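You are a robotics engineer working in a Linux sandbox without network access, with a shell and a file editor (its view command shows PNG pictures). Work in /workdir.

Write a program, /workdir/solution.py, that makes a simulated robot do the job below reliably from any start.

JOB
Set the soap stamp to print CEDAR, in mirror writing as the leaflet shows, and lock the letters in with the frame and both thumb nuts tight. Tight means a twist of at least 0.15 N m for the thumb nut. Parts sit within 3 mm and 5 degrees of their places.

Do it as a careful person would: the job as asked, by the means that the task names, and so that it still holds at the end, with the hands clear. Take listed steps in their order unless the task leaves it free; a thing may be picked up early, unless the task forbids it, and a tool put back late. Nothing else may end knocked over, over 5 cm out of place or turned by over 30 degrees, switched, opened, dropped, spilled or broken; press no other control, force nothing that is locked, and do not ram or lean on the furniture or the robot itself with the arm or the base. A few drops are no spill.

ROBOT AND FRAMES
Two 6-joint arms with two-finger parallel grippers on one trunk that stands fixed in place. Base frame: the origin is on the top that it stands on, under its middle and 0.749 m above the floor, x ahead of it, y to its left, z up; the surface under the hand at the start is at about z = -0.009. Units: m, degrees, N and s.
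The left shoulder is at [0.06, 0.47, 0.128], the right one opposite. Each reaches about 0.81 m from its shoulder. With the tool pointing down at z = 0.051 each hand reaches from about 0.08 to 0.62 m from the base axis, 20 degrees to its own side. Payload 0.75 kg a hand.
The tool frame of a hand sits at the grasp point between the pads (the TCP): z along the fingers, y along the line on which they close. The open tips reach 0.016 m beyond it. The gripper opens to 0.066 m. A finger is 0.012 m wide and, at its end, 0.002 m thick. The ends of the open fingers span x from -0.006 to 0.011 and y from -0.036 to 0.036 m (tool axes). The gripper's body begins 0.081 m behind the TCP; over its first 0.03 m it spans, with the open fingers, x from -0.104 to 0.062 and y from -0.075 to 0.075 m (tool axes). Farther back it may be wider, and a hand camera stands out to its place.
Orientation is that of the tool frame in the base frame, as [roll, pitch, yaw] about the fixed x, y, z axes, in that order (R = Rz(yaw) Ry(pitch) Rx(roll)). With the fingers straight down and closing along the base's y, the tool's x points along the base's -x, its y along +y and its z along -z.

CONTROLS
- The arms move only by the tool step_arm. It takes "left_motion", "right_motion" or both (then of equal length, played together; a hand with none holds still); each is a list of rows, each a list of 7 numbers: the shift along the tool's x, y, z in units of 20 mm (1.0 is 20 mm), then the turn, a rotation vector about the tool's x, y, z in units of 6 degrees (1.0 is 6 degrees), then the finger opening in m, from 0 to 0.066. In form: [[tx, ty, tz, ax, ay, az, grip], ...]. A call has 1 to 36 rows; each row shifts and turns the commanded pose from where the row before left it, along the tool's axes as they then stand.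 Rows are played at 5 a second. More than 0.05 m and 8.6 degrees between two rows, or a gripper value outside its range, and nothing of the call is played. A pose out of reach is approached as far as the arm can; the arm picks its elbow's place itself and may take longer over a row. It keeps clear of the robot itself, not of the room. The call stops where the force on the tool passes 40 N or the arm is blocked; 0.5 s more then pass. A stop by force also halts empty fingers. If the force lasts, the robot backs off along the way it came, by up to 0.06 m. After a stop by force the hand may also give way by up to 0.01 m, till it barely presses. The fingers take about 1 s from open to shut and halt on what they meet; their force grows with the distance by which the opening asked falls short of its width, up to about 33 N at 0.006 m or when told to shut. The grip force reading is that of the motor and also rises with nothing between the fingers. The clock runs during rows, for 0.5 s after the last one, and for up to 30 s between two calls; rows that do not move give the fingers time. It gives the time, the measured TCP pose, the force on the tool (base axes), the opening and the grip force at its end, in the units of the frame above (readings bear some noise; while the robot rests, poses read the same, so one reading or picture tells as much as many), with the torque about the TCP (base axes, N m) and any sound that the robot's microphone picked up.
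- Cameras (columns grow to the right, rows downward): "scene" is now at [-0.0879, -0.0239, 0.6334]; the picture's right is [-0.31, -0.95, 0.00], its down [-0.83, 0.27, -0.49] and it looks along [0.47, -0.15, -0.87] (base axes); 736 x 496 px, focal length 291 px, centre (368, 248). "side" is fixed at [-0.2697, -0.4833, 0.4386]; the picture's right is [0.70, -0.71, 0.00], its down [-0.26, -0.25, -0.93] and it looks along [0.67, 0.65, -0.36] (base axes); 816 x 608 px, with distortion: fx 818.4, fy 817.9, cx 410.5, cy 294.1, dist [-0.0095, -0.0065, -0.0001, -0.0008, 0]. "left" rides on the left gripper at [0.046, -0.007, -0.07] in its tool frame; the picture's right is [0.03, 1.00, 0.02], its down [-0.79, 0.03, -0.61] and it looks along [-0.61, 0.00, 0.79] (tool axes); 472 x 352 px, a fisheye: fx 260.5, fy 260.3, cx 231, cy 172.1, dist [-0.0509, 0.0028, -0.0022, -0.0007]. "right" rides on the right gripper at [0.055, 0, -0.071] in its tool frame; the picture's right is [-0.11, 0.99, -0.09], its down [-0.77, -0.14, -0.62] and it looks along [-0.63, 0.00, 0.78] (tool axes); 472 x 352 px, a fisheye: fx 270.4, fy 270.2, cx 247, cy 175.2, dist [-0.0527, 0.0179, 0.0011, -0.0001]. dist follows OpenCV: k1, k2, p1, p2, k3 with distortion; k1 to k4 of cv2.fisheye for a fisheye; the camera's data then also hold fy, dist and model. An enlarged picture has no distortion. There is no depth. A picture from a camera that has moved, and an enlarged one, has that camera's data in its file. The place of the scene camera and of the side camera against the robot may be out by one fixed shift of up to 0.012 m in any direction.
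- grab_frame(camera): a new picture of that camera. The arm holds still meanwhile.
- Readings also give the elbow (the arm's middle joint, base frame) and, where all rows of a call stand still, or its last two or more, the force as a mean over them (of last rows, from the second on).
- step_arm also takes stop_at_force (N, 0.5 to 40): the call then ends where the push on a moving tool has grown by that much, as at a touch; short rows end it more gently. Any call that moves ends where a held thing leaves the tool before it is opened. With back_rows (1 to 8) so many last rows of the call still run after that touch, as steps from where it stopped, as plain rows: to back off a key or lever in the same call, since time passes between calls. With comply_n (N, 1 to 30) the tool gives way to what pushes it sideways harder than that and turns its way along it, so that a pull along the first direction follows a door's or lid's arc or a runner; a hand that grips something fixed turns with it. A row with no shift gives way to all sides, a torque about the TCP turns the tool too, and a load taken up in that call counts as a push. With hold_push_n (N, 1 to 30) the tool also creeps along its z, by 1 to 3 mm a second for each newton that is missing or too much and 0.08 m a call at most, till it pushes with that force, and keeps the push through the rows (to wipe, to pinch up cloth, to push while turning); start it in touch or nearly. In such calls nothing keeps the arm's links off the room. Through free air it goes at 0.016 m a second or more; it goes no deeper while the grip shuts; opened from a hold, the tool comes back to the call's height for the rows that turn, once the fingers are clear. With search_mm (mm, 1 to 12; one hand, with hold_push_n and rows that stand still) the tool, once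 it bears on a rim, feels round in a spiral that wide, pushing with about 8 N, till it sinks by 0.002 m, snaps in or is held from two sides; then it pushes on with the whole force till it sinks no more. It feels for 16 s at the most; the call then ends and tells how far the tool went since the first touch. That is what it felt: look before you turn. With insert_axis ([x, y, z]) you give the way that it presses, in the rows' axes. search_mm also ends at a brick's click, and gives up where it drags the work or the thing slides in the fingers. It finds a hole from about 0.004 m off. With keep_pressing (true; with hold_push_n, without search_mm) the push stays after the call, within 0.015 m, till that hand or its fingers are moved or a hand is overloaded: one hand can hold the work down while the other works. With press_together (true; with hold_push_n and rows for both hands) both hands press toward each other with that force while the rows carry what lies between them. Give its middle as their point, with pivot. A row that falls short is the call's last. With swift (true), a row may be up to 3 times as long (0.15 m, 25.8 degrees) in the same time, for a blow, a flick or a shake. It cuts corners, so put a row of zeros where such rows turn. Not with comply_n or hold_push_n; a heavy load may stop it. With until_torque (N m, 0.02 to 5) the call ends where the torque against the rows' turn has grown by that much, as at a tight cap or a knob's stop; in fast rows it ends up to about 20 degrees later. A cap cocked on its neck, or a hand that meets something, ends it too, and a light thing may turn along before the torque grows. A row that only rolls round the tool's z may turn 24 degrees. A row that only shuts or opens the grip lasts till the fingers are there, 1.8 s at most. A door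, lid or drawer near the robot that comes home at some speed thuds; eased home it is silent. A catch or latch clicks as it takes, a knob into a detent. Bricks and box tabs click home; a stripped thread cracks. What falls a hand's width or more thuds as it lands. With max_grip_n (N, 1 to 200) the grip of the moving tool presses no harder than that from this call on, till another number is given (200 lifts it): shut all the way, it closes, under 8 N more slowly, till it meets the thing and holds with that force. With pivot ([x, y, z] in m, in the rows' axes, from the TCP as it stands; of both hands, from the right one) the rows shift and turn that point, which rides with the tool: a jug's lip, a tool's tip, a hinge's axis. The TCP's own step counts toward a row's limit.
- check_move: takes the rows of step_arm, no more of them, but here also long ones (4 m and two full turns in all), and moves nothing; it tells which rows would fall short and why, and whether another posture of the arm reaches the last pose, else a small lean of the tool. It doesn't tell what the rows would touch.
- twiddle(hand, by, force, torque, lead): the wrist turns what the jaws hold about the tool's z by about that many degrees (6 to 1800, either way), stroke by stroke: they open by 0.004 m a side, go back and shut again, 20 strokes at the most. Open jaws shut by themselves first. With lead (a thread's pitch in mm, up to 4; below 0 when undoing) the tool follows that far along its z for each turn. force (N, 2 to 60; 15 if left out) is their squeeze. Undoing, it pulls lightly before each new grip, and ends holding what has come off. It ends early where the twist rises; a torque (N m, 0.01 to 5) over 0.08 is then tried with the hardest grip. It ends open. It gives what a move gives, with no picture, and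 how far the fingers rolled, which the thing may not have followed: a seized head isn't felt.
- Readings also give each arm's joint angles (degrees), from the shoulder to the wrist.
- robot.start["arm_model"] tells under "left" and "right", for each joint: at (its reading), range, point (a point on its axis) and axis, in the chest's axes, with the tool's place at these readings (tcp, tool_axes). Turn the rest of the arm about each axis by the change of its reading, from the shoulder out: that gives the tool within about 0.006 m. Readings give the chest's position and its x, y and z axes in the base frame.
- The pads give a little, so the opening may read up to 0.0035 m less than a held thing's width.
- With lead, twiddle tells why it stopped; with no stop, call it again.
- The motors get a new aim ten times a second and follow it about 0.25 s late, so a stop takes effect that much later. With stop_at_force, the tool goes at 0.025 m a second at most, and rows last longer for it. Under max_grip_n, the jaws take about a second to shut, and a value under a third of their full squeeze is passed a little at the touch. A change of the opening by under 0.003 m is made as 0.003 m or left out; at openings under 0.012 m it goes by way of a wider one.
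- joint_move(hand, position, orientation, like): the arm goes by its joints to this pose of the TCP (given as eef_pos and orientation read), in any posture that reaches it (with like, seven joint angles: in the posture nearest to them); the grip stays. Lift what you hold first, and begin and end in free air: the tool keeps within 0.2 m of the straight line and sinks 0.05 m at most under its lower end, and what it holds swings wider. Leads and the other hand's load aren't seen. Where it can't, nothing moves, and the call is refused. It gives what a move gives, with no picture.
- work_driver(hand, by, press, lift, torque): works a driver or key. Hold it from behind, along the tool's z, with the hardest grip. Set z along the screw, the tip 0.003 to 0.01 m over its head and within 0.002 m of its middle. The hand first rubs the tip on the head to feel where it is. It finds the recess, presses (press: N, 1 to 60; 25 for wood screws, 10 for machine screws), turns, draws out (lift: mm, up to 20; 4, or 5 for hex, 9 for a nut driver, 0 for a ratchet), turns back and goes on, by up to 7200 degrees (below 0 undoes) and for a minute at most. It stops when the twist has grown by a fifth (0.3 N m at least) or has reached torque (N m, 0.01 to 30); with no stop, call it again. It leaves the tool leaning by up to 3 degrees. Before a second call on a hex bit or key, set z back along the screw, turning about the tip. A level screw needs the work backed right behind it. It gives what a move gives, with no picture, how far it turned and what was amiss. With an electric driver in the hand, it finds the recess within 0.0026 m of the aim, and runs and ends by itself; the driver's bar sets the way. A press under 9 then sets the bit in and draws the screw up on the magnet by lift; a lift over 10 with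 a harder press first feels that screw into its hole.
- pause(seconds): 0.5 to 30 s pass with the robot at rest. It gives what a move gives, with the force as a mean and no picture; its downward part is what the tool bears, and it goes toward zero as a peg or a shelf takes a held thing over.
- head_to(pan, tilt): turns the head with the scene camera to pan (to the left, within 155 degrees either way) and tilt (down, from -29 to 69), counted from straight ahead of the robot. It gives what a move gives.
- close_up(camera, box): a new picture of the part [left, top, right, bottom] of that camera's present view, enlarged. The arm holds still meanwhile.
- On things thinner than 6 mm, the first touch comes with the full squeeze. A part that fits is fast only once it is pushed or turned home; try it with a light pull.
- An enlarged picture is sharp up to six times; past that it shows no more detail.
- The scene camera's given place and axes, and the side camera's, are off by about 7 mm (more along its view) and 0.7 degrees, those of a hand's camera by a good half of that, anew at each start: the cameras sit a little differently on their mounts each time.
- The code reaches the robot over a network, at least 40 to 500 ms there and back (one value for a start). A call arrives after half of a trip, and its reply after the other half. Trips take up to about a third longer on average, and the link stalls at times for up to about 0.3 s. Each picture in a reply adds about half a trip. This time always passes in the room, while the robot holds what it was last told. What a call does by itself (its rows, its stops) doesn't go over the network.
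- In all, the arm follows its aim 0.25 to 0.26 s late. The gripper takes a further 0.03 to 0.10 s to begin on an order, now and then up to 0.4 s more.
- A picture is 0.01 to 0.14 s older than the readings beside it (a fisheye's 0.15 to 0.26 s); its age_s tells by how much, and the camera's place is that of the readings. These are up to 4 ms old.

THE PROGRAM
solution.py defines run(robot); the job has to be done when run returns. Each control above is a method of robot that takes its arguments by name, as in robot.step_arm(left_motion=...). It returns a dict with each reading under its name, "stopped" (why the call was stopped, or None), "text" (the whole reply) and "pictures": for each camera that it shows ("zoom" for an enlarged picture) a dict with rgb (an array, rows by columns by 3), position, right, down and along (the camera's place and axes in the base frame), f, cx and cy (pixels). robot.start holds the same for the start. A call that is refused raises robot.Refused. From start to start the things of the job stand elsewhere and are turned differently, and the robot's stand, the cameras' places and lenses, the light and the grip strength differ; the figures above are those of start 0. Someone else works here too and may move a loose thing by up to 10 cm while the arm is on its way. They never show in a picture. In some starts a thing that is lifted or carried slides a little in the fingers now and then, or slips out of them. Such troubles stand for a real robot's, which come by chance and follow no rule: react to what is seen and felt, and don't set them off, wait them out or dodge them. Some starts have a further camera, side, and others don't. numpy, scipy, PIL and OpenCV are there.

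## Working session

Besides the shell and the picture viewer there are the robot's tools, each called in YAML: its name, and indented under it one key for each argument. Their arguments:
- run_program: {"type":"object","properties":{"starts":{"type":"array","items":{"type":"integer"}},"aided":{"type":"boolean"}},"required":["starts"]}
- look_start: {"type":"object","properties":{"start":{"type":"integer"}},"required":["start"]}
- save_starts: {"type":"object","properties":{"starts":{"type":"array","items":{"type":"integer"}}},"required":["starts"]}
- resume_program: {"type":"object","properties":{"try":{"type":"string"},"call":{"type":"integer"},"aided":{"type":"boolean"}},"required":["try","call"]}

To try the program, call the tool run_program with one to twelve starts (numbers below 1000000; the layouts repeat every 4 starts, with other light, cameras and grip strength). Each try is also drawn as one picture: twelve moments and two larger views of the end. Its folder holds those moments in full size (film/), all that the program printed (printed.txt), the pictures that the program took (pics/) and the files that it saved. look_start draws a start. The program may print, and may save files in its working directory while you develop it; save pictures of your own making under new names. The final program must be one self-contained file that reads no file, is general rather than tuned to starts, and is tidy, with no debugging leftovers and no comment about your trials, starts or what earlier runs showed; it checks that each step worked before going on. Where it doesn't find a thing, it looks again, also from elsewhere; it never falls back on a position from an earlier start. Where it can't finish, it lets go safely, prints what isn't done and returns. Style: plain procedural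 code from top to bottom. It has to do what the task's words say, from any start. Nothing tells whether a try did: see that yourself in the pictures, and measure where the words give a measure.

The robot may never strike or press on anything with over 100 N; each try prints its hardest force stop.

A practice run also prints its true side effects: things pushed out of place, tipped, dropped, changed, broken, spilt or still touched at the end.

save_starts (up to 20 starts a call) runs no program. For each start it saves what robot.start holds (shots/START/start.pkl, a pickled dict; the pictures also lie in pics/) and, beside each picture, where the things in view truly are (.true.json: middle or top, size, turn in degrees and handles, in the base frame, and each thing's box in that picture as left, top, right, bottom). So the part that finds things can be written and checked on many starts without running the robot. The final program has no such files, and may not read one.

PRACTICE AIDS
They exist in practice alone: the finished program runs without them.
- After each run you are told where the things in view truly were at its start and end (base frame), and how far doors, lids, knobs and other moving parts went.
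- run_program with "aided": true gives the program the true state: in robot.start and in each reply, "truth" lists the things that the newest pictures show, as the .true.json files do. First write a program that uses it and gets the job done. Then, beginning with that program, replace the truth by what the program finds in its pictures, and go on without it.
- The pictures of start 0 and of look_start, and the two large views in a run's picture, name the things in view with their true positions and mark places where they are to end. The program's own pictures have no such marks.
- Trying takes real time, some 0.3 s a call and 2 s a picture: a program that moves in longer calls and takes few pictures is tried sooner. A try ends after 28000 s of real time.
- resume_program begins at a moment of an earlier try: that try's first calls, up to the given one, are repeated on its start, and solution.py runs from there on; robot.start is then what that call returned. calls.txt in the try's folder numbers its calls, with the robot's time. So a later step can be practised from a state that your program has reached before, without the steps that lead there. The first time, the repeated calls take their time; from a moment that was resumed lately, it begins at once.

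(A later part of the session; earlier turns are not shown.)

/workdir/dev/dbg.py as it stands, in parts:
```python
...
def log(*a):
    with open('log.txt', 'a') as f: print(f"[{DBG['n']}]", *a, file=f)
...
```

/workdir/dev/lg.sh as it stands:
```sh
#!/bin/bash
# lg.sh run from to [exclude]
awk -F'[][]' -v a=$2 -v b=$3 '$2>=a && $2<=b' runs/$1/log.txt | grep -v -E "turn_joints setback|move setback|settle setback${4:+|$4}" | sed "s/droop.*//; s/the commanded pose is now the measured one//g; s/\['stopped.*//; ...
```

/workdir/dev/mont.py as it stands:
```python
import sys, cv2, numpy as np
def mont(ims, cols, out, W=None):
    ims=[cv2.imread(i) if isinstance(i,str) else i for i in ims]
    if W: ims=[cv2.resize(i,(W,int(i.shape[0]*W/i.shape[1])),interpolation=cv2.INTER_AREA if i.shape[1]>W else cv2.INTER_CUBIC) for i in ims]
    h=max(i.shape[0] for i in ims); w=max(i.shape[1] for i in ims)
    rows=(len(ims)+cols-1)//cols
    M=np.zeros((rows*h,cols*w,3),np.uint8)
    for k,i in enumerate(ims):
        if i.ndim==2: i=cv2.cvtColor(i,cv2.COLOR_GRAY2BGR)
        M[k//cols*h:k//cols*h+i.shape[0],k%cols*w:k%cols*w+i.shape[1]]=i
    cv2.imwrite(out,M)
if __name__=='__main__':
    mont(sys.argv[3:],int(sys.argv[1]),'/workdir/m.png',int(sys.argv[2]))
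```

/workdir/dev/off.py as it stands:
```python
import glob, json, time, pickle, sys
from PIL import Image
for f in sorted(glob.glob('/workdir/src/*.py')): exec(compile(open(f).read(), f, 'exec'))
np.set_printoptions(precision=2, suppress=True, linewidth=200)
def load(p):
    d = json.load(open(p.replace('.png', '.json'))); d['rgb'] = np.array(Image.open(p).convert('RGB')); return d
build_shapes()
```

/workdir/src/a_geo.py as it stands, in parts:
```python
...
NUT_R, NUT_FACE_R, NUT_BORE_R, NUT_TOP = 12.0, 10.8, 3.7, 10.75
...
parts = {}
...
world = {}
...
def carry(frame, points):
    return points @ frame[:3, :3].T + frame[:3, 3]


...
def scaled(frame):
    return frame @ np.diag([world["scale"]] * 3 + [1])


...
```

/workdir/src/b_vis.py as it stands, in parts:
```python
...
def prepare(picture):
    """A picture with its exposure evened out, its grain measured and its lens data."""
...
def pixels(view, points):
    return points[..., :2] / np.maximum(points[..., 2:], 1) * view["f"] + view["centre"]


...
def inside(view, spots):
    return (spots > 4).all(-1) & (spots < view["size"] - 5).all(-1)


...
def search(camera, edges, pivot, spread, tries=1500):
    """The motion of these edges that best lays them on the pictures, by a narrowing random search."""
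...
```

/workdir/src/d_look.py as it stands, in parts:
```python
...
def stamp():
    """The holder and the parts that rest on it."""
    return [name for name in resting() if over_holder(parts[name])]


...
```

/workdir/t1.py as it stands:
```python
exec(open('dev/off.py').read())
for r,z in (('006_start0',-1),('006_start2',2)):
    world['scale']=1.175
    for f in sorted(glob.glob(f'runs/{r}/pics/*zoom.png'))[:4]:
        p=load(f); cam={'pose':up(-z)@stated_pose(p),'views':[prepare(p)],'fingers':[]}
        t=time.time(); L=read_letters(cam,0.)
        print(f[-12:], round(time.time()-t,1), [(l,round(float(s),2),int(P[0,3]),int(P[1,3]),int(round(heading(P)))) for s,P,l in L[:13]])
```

```bash
cd /workdir
python - <<'E'
import re,glob
for f in sorted(glob.glob('runs/0(18|20|21)_*/log.txt'.replace('0(18|20|21)','0[12][801]'))):
    cur=None
    for l in open(f):
        if 'PLAN' in l: cur=l.split()[2]
        m=re.search(r'grip (True|False) \[(.*)\]',l)
        if m:
            v=[float(x) for x in m.group(2).split()]
            if m.group(1)=='False' or max(map(abs,v[:3]))>2.8 or (max(map(abs,v[3:5]))>4): print(f[5:16],cur,l.strip()[:80])
E
ls runs/021_start8/pics | grep png | awk -F_ '$1>330 && $1<400' | tr '\n' ' '; sed -n 245,256p runs/021_start8/calls.txt
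```

```text
020_start10 E [90]    grip True [ 1.44  0.29 -4.62  0.56  1.3   0.7 ]
020_start10 E [95]    grip True [ 1.28 -0.09 -4.37 -0.08  1.43  0.54]
020_start10 E [98]    grip True [ 1.25 -0.11 -4.21 -0.11  1.3   0.13]
020_start13 C [44]    grip True [-1.58  0.24  2.9   0.88  0.44  0.52]
020_start13 C [51]    grip True [-1.54  0.25  3.01  0.73  0.26  0.41]
020_start13 C [54]    grip True [-1.67  0.13  3.26  0.31  0.22  0.25]
020_start8/ C [44]    grip True [ 0.73  0.03 -5.21 -0.47 -1.79  0.44]
020_start8/ C [55]    grip True [ 0.75 -0.22 -4.86 -0.57 -1.45  0.23]
020_start8/ C [58]    grip True [ 0.89  0.13 -4.14  0.12 -0.77 -0.15]
020_start8/ D [140]    grip True [ 1.27 -0.37 -4.91 -0.7  -2.05 -0.47]
020_start8/ D [147]    grip True [ 1.16 -0.37 -5.08 -0.73 -2.    0.16]
020_start9/ E [76]    grip True [ 0.88 -0.38  3.44 -0.53  0.08  0.21]
020_start9/ E [80]    grip True [ 0.94 -0.2   3.25 -0.22  0.21  0.23]
020_start9/ E [83]    grip True [ 0.93 -0.2   3.28 -0.23  0.2   0.24]
020_start9/ R [187]    grip True [ 0.58 -0.3  -3.31 -0.48  1.81  0.04]
020_start9/ R [192]    grip True [ 0.58 -0.25 -3.23 -0.35  1.74  0.09]
020_start9/ R [196]    grip True [ 0.59 -0.21 -3.26 -0.3   1.79  0.05]
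020_start9/ frame [223]    grip True [ 0.1   0.06 -3.75  0.57 -0.18  0.26]
020_start9/ frame [225]    grip True [ 0.11  0.07 -3.71  0.56 -0.2   0.27]
021_start10 frame [262]    grip True [-0.43 -0.02  0.32 -0.88  5.04  0.34]
021_start10 frame [264]    grip True [-0.52 -0.03  0.32 -0.99  5.01  0.35]
021_start10 nut [333]    grip True [ 0.3  -0.02 -1.53 -0.23 -4.29 -2.72]
021_start10 nut [344]    grip True [ 1.47 -0.35 -2.6  -0.95 -4.79 -1.9 ]
021_start11 A [176]    grip True [ 0.3  -0.03 -3.48 -0.26 -0.38 -0.12]
021_start11 A [182]    grip True [ 0.51  0.05 -3.12  0.01 -0.39 -0.26]
021_start11 nut [307]    grip True [ 2.08  0.34 -0.24  2.12 -4.91  2.8 ]
021_start11 nut [312]    grip True [ 1.81  0.64 -1.9   4.17 -3.14  0.44]
021_start11 nut [321]    grip True [ 2.55  0.76 -1.87  5.44 -3.77  0.38]
021_start11 nut [323]    grip True [ 1.94  0.66 -1.07  5.34  1.56 -1.38]
021_start11 nut [326]    grip True [ 1.68  0.7  -1.85  5.59  1.06  0.75]
021_start11 nut [338]    grip True [ 2.33  0.89 -2.19  6.62 -0.15  1.37]
021_start11 nut [340]    grip True [ 2.36  0.33 -0.72  3.15  5.61  2.96]
021_start11 nut [343]    grip True [ 2.51  0.45 -1.05  3.58  4.21  0.95]
021_start11 nut [354]    grip True [ 2.88  0.59 -1.94  4.55  2.06 -2.  ]
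021_start11 nut [488]    grip True [-0.69  0.65 -3.17  3.25 -0.15 -0.48]
021_start12 nut [740]    grip True [ 3.52  0.66 -0.56  2.44 -1.85  6.93]
021_start12 nut [743]    grip True [ 3.51  0.64 -0.61  2.32 -1.89  6.97]
021_start12 nut [747]    grip True [ 4.58  0.9  -1.76  3.22 -2.12  9.19]
021_start12 nut [750]    grip True [ 4.52  0.85 -1.83  3.03 -2.17 10.35]
021_start12 nut [757]    grip True [ 5.27  1.02 -2.53  4.25 -2.55 12.36]
021_start12 nut [760]    grip True [ 5.3   1.12 -2.64  5.   -2.87 13.87]
021_start12 nut [773]    grip True [  9.7   -6.17  -2.75   5.17 -14.85  15.7 ]
021_start12 nut [819]    grip True [1.64 1.31 1.66 7.26 0.29 1.86]
021_start12 nut [822]    grip True [ 1.82  1.28  1.54  6.92 -1.07  3.16]
021_start12 nut [828]    grip True [ 1.67  1.42  1.32  8.15 -1.61  3.74]
021_start12 nut [830]    grip True [0.68 0.85 1.6  5.14 5.25 4.49]
021_start12 nut [833]    grip True [0.03 0.8  0.75 4.58 5.52 4.54]
021_start12 nut [847]    grip True [0.09 0.83 0.44 4.48 4.87 3.5 ]
021_start12 nut [849]    grip True [-0.21  0.06 -1.24 -1.15  6.69  5.34]
021_start13 nut [430]    grip True [-1.55  0.26 -4.45  1.68  4.21 -3.07]
021_start13 C [568]    grip False [0. 0. 0. 0. 0. 0.]
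021_start14 E [92]    grip True [-1.29 -0.2  -3.32 -0.23  1.27  0.32]
021_start14 E [95]    grip True [-1.37 -0.26 -3.02 -0.37  1.15  0.19]
021_start14 R [196]    grip True [-0.3   0.11 -5.43  0.37  2.43  0.22]
021_start14 R [202]    grip True [-0.28 -0.05 -5.49  0.06  2.46  0.13]
021_start14 R [207]    grip True [ 0.6  -0.01 -5.    0.26  0.53 -0.39]
021_start15 nut [444]    grip True [ 0.56 -0.25 -2.84 -0.69  1.13  7.14]
021_start15 nut [447]    grip True [ 0.46 -0.19 -2.99 -0.65  1.29  8.34]
021_start15 nut [456]    grip True [ 1.65 -0.18 -3.93 -0.61  1.87  6.82]
331_zoom.png 332_zoom.png 333_zoom.png 334_zoom.png 335_zoom.png 336_zoom.png 337_zoom.png 338_zoom.png 339_zoom.png 340_zoom.png 342_zoom.png 345_zoom.png 347_zoom.png 349_zoom.png 352_zoom.png 355_zoom.png 357_zoom.png 359_zoom.png 361_zoom.png 362_zoom.png 363_zoom.png 364_zoom.png 365_zoom.png 366_zoom.png 367_zoom.png 368_zoom.png 369_zoom.png 370_zoom.png 371_zoom.png 372_zoom.png 373_zoom.png 375_zoom.png 376_zoom.png 377_zoom.png 379_zoom.png 381_zoom.png 383_zoom.png 386_zoom.png 389_zoom.png 391_zoom.png 393_zoom.png 395_zoom.png 397_zoom.png 399_zoom.png 245 383.6 s step_arm
246 385.1 s step_arm
247 386.7 s step_arm
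248 388.6 s joint_move
249 388.8 s close_up
250 389.0 s close_up
251 389.3 s close_up
252 390.4 s close_up
253 390.6 s close_up
254 390.9 s close_up
255 391.1 s close_up
256 396.1 s close_up
```

```bash
cd /workdir && cat runs/021_start8/pics/331_zoom.json | head -c 900; python - <<'E'
import json,glob
for r in ('021_start8','021_start9'):
    out=[]
    for f in sorted(glob.glob(f'runs/{r}/pics/*_zoom.json')):
        d=json.load(open(f)); out.append((f.split('/')[-1][:3], round(d['f'])))
    print(r, out[-26:])
E
```

```text
{"position": [-0.0804, 0.0001, 0.6369], "right": [0.0011, -1.0, 0.0], "down": [-0.8477, -0.001, -0.5305], "along": [0.5305, 0.0006, -0.8477], "f": 1383.2, "cx": 129.2, "cy": 59.7, "age_s": 0.087}021_start8 [('853', 330), ('855', 330), ('857', 1660), ('858', 1660), ('859', 1660), ('860', 1383), ('861', 1383), ('862', 1383), ('863', 1383), ('864', 1245), ('865', 1245), ('866', 1245), ('867', 1245), ('868', 1245), ('869', 1245), ('870', 1245), ('871', 1245), ('872', 1245), ('874', 330), ('876', 330), ('878', 330), ('881', 330), ('884', 330), ('886', 330), ('888', 330), ('890', 330)]
021_start9 [('487', 1494), ('488', 1345), ('489', 1345), ('490', 1345), ('491', 1345), ('492', 1345), ('493', 1345), ('494', 1345), ('495', 1345), ('496', 1345), ('497', 1793), ('498', 1793), ('499', 1793), ('500', 1494), ('501', 1494), ('502', 1494), ('503', 1494), ('504', 1345), ('505', 1345), ('506', 1345), ('507', 1345), ('508', 1345), ('509', 1345), ('510', 1345), ('511', 1345), ('512', 1345)]
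```

```bash
cd /workdir && python dev/mont.py 2 736 runs/021_start8/pics/{860,862,874,876}_zoom.png runs/021_start9/pics/{501,503}_zoom.png
```

```text
(no output)
```

View /workdir/m.png

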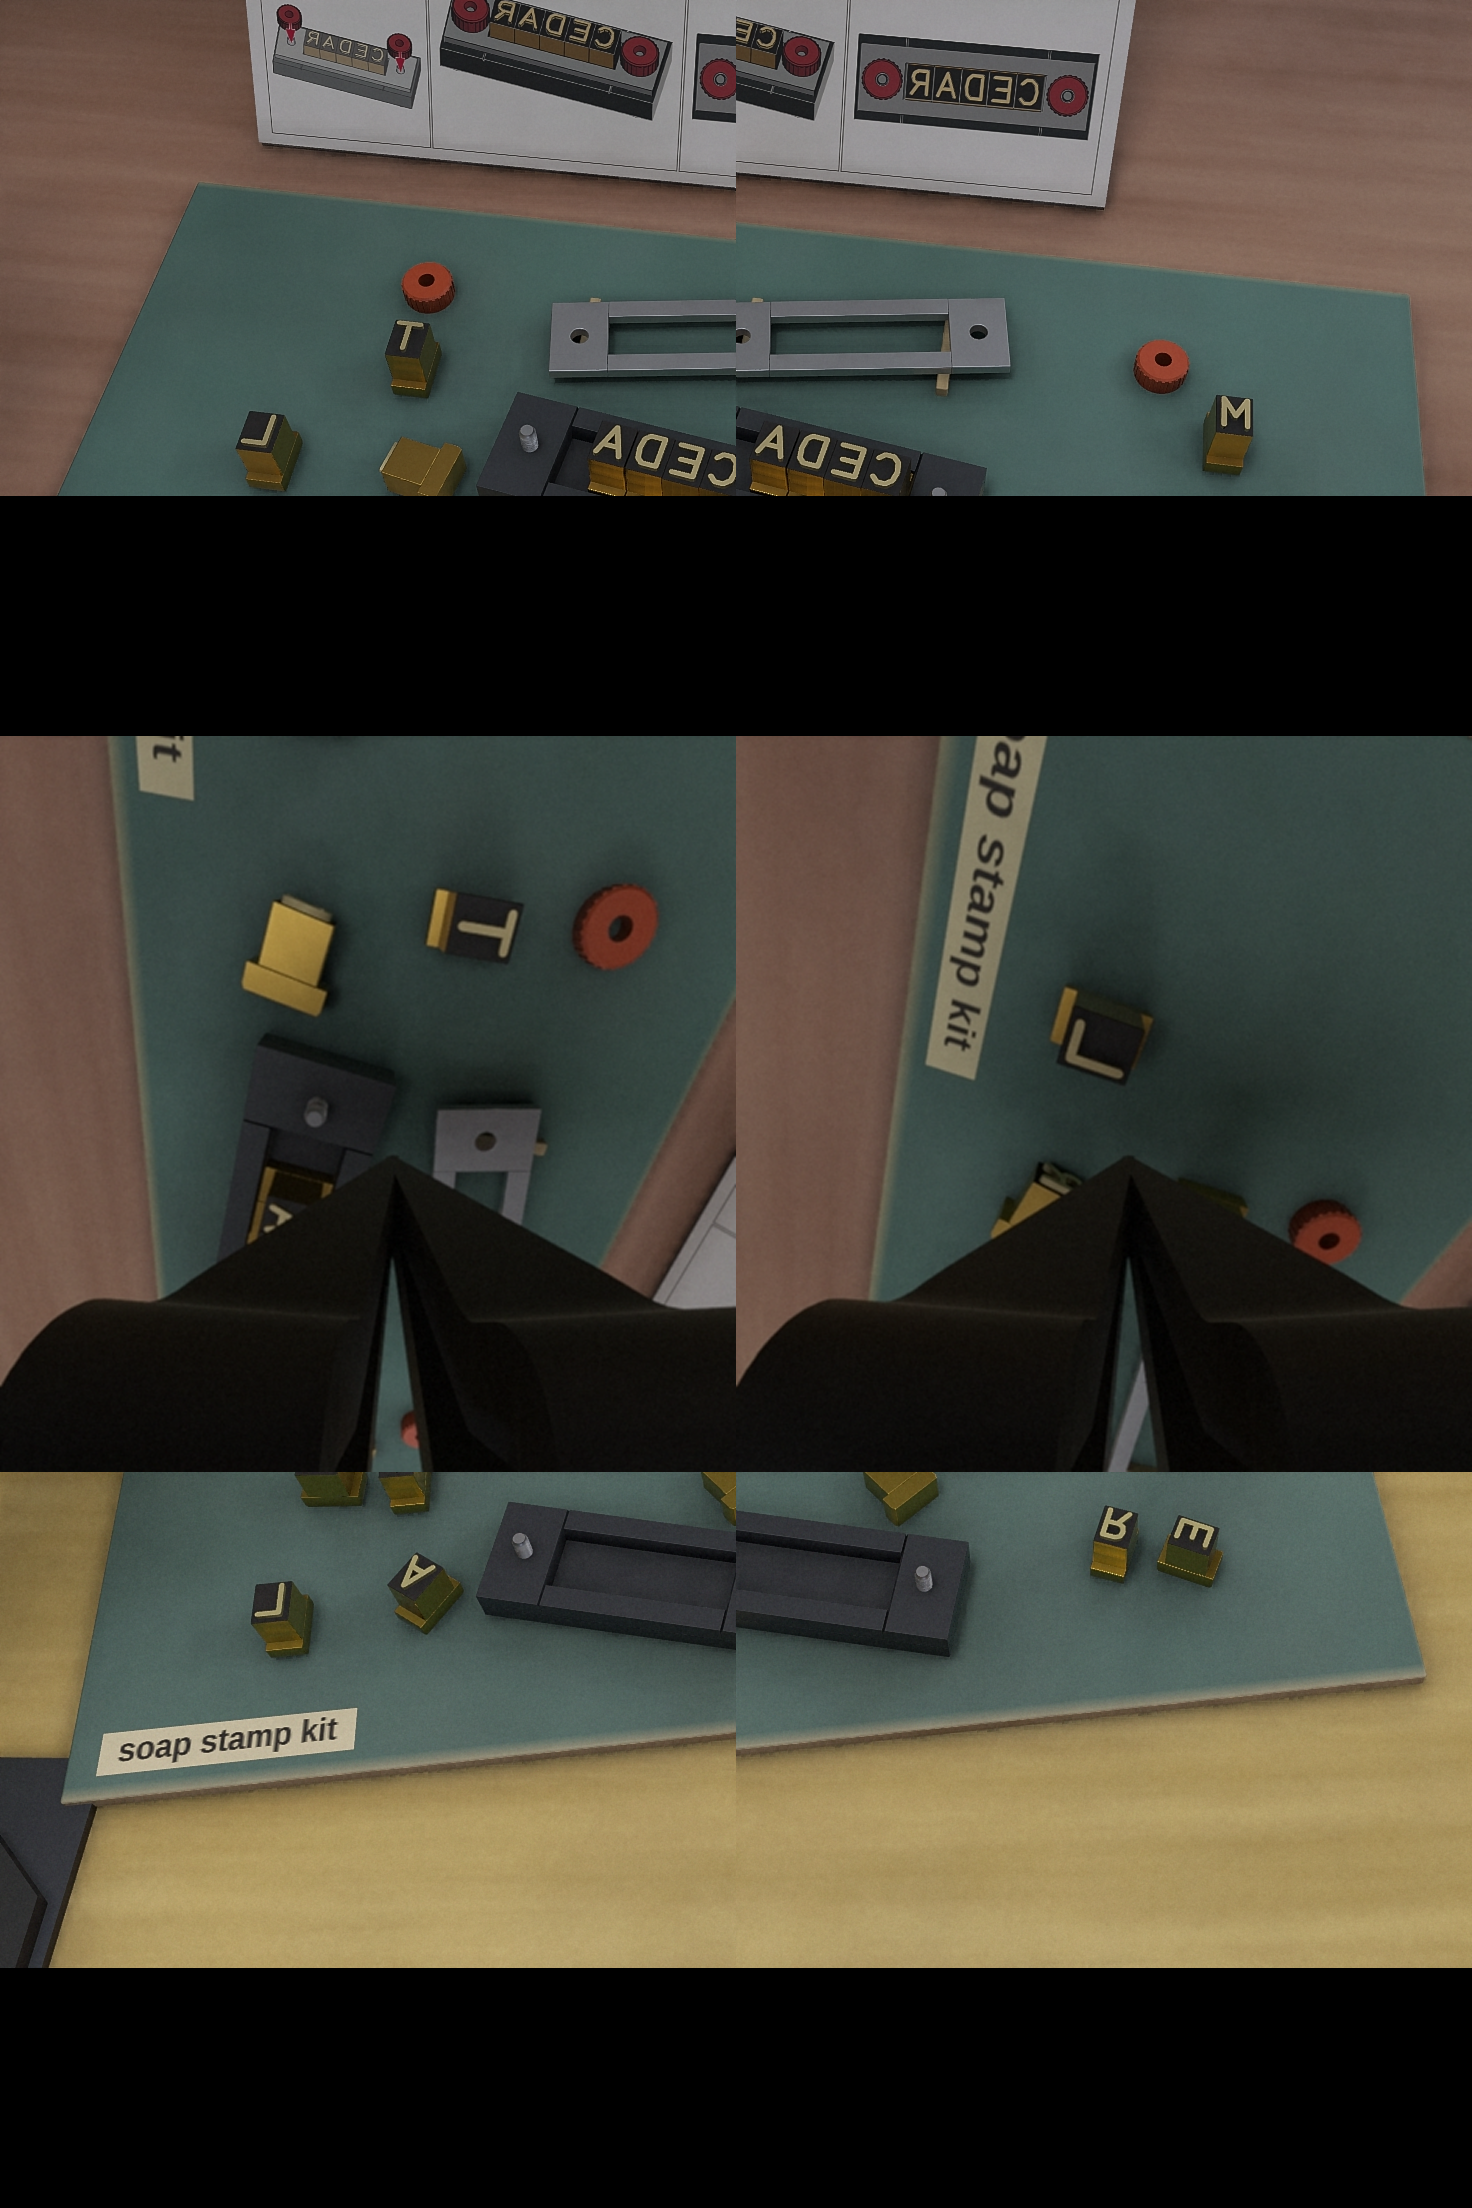

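```bash
cd /workdir && cat dev/t1.py; python - <<'E'
exec(open('dev/off.py').read())
def col(c):
    l=np.log(np.array(c,float)+15); return np.array([l.mean(), l[0]-l[1], l[1]-l[2]])
for s in range(8,16):
    r=f'runs/021_start{s}'
    st=sorted(glob.glob(r+'/state_*.pkl'), key=lambda f:int(f.split('_')[-1][:-4]))[0]
    p,a,w,n=pickle.load(open(st,'rb')); parts.clear(); parts.update(p); world.update(w)
    pics=sorted(glob.glob(r+'/pics/*_zoom.png'))[:5]
    views=[prepare(load(f)) for f in pics]
    def at(P):
        for v in views[1:]+views[:1]:
            u=pixels(v,carry(inv(w['scene']),np.array(P,float)))
            if inside(v,u):
                i,j=int(u[1]),int(u[0]); return col(v['rgb'][i-1:i+2,j-1:j+2].mean((0,1)))
        return np.zeros(3)
    H=parts['holder']
    b=at(carry(scaled(H),np.array([0,-42,0])))
    print(s,'board',b,'table',at(H[:3,3]+[-150,0,0])-b,'nut',at(carry(scaled(parts['nut 1']),np.array([7,0,NUT_TOP])))-b,'frame',at(carry(scaled(parts['frame']),np.array([55,11,5])))-b,'holder',at(carry(scaled(H),np.array([55,-15,19.6])))-b)
    print('    brass',*[at(parts[l][:3,3]+[-8,0,13])-b for l in 'CEDAR'])
E
```

```text
exec(open('/workdir/dev/off.py').read())
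for st, pics in (('frame', ['011_start0/pics/256', '011_start0/pics/257']), ('nuts', ['012_start0/pics/310', '012_start0/pics/311'])):
    p, a, w, n = pickle.load(open(f'runs/011_start0/state_{st}.pkl', 'rb')); parts.clear(); parts.update(p); arms.update(a); world.update(w)
    cam = {'pose': world['scene'], 'views': [prepare(load(f'runs/{x}_zoom.png')) for x in pics], 'fingers': []}
    for name in parts:
        pl, s = fit_part(cam, name, parts[name], flat_spread(name, 1.5))
        print(name, round(support(cam, visible_edges(cam, name, parts[name])), 2), round(s, 2), difference(pl, parts[name])[[0, 1, 5]])
    for name, floor in (('holder', 0), ('frame', sized(20.4)), ('C', sized(POCKET_FLOOR)), ('D', sized(POCKET_FLOOR)), ('E', sized(POCKET_FLOOR)), ('A', sized(POCKET_FLOOR)), ('R', sized(POCKET_FLOOR))):
        t = time.time()
        print(name, [(round(float(s), 2), difference(pl, parts[name])[[0, 1, 5]]) for s, pl in candidates(cam, name, float(floor))], round(time.time() - t, 1))
8 board [ 4.49 -0.21  0.02] table [0.32 0.41 0.1 ] nut [-0.04  0.94  0.32] frame [ 0.37  0.19 -0.05] holder [-0.32  0.16 -0.08]
    brass [-0.51  0.24  0.62] [-0.46  0.35  0.7 ] [-0.31  0.45  0.79] [-0.5   0.25  0.54] [-0.25  0.47  0.86]
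9 board [ 4.56 -0.16  0.03] table [0.5  0.28 0.33] nut [-0.14  0.99  0.41] frame [ 0.35  0.15 -0.04] holder [-0.32  0.15 -0.09]
    brass [-0.54  0.1   0.63] [-0.26  0.32  0.76] [-0.55  0.09  0.62] [-0.57  0.1   0.65] [-0.15  0.41  1.06]
10 board [ 4.34 -0.24  0.07] table [0.45 0.41 0.13] nut [0.06 0.85 0.18] frame [ 0.41  0.17 -0.07] holder [-0.29  0.15 -0.1 ]
    brass [-0.54  0.14  0.52] [-0.3   0.37  0.79] [-0.2   0.33  0.52] [-0.46  0.12  0.55] [-0.38  0.24  0.51]
11 board [ 4.51 -0.12  0.07] table [0.51 0.35 0.43] nut [-0.2   0.96  0.72] frame [ 0.35  0.17 -0.03] holder [-0.31  0.13 -0.09]
    brass [-0.57  0.11  1.07] [-0.44  0.09  0.91] [-0.37  0.43  1.7 ] [-0.32  0.32  1.12] [-0.44  0.16  0.93]
12 board [ 4.44 -0.08  0.11] table [0.45 0.41 0.11] nut [-0.01  0.82  0.25] frame [ 0.44  0.19 -0.08] holder [-0.29  0.14 -0.11]
    brass [-0.53  0.25  0.79] [-0.46  0.39  0.87] [-0.31  0.49  1.02] [-0.48  0.29  0.68] [-0.31  0.54  1.17]
13 board [ 4.72 -0.23  0.04] table [0.33 0.32 0.25] nut [-0.3   0.98  0.39] frame [ 0.2   0.18 -0.05] holder [-0.39  0.18 -0.1 ]
    brass [-0.7   0.18  0.76] [-0.38  0.43  0.73] [-0.67  0.16  0.71] [-0.67  0.17  0.7 ] [-0.28  0.55  1.07]
14 board [ 4.51 -0.24  0.02] table [0.44 0.3  0.29] nut [-0.02  0.98  0.26] frame [ 0.57  0.2  -0.08] holder [-0.19  0.17 -0.1 ]
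    brass [-0.45  0.21  0.78] [-0.41  0.52  1.55] [-0.19  0.48  1.  ] [-0.45  0.2   0.92] [-0.33  0.37  0.86]
15 board [ 4.55 -0.19  0.05] table [0.31 0.31 0.16] nut [-0.1   1.09 -0.1 ] frame [ 0.29  0.17 -0.08] holder [-0.4   0.15 -0.09]
    brass [-0.37  0.15  0.64] [-0.37  0.14  0.62] [-0.23  0.37  1.03] [-0.22  0.28  0.77] [-0.41  0.13  0.62]
```

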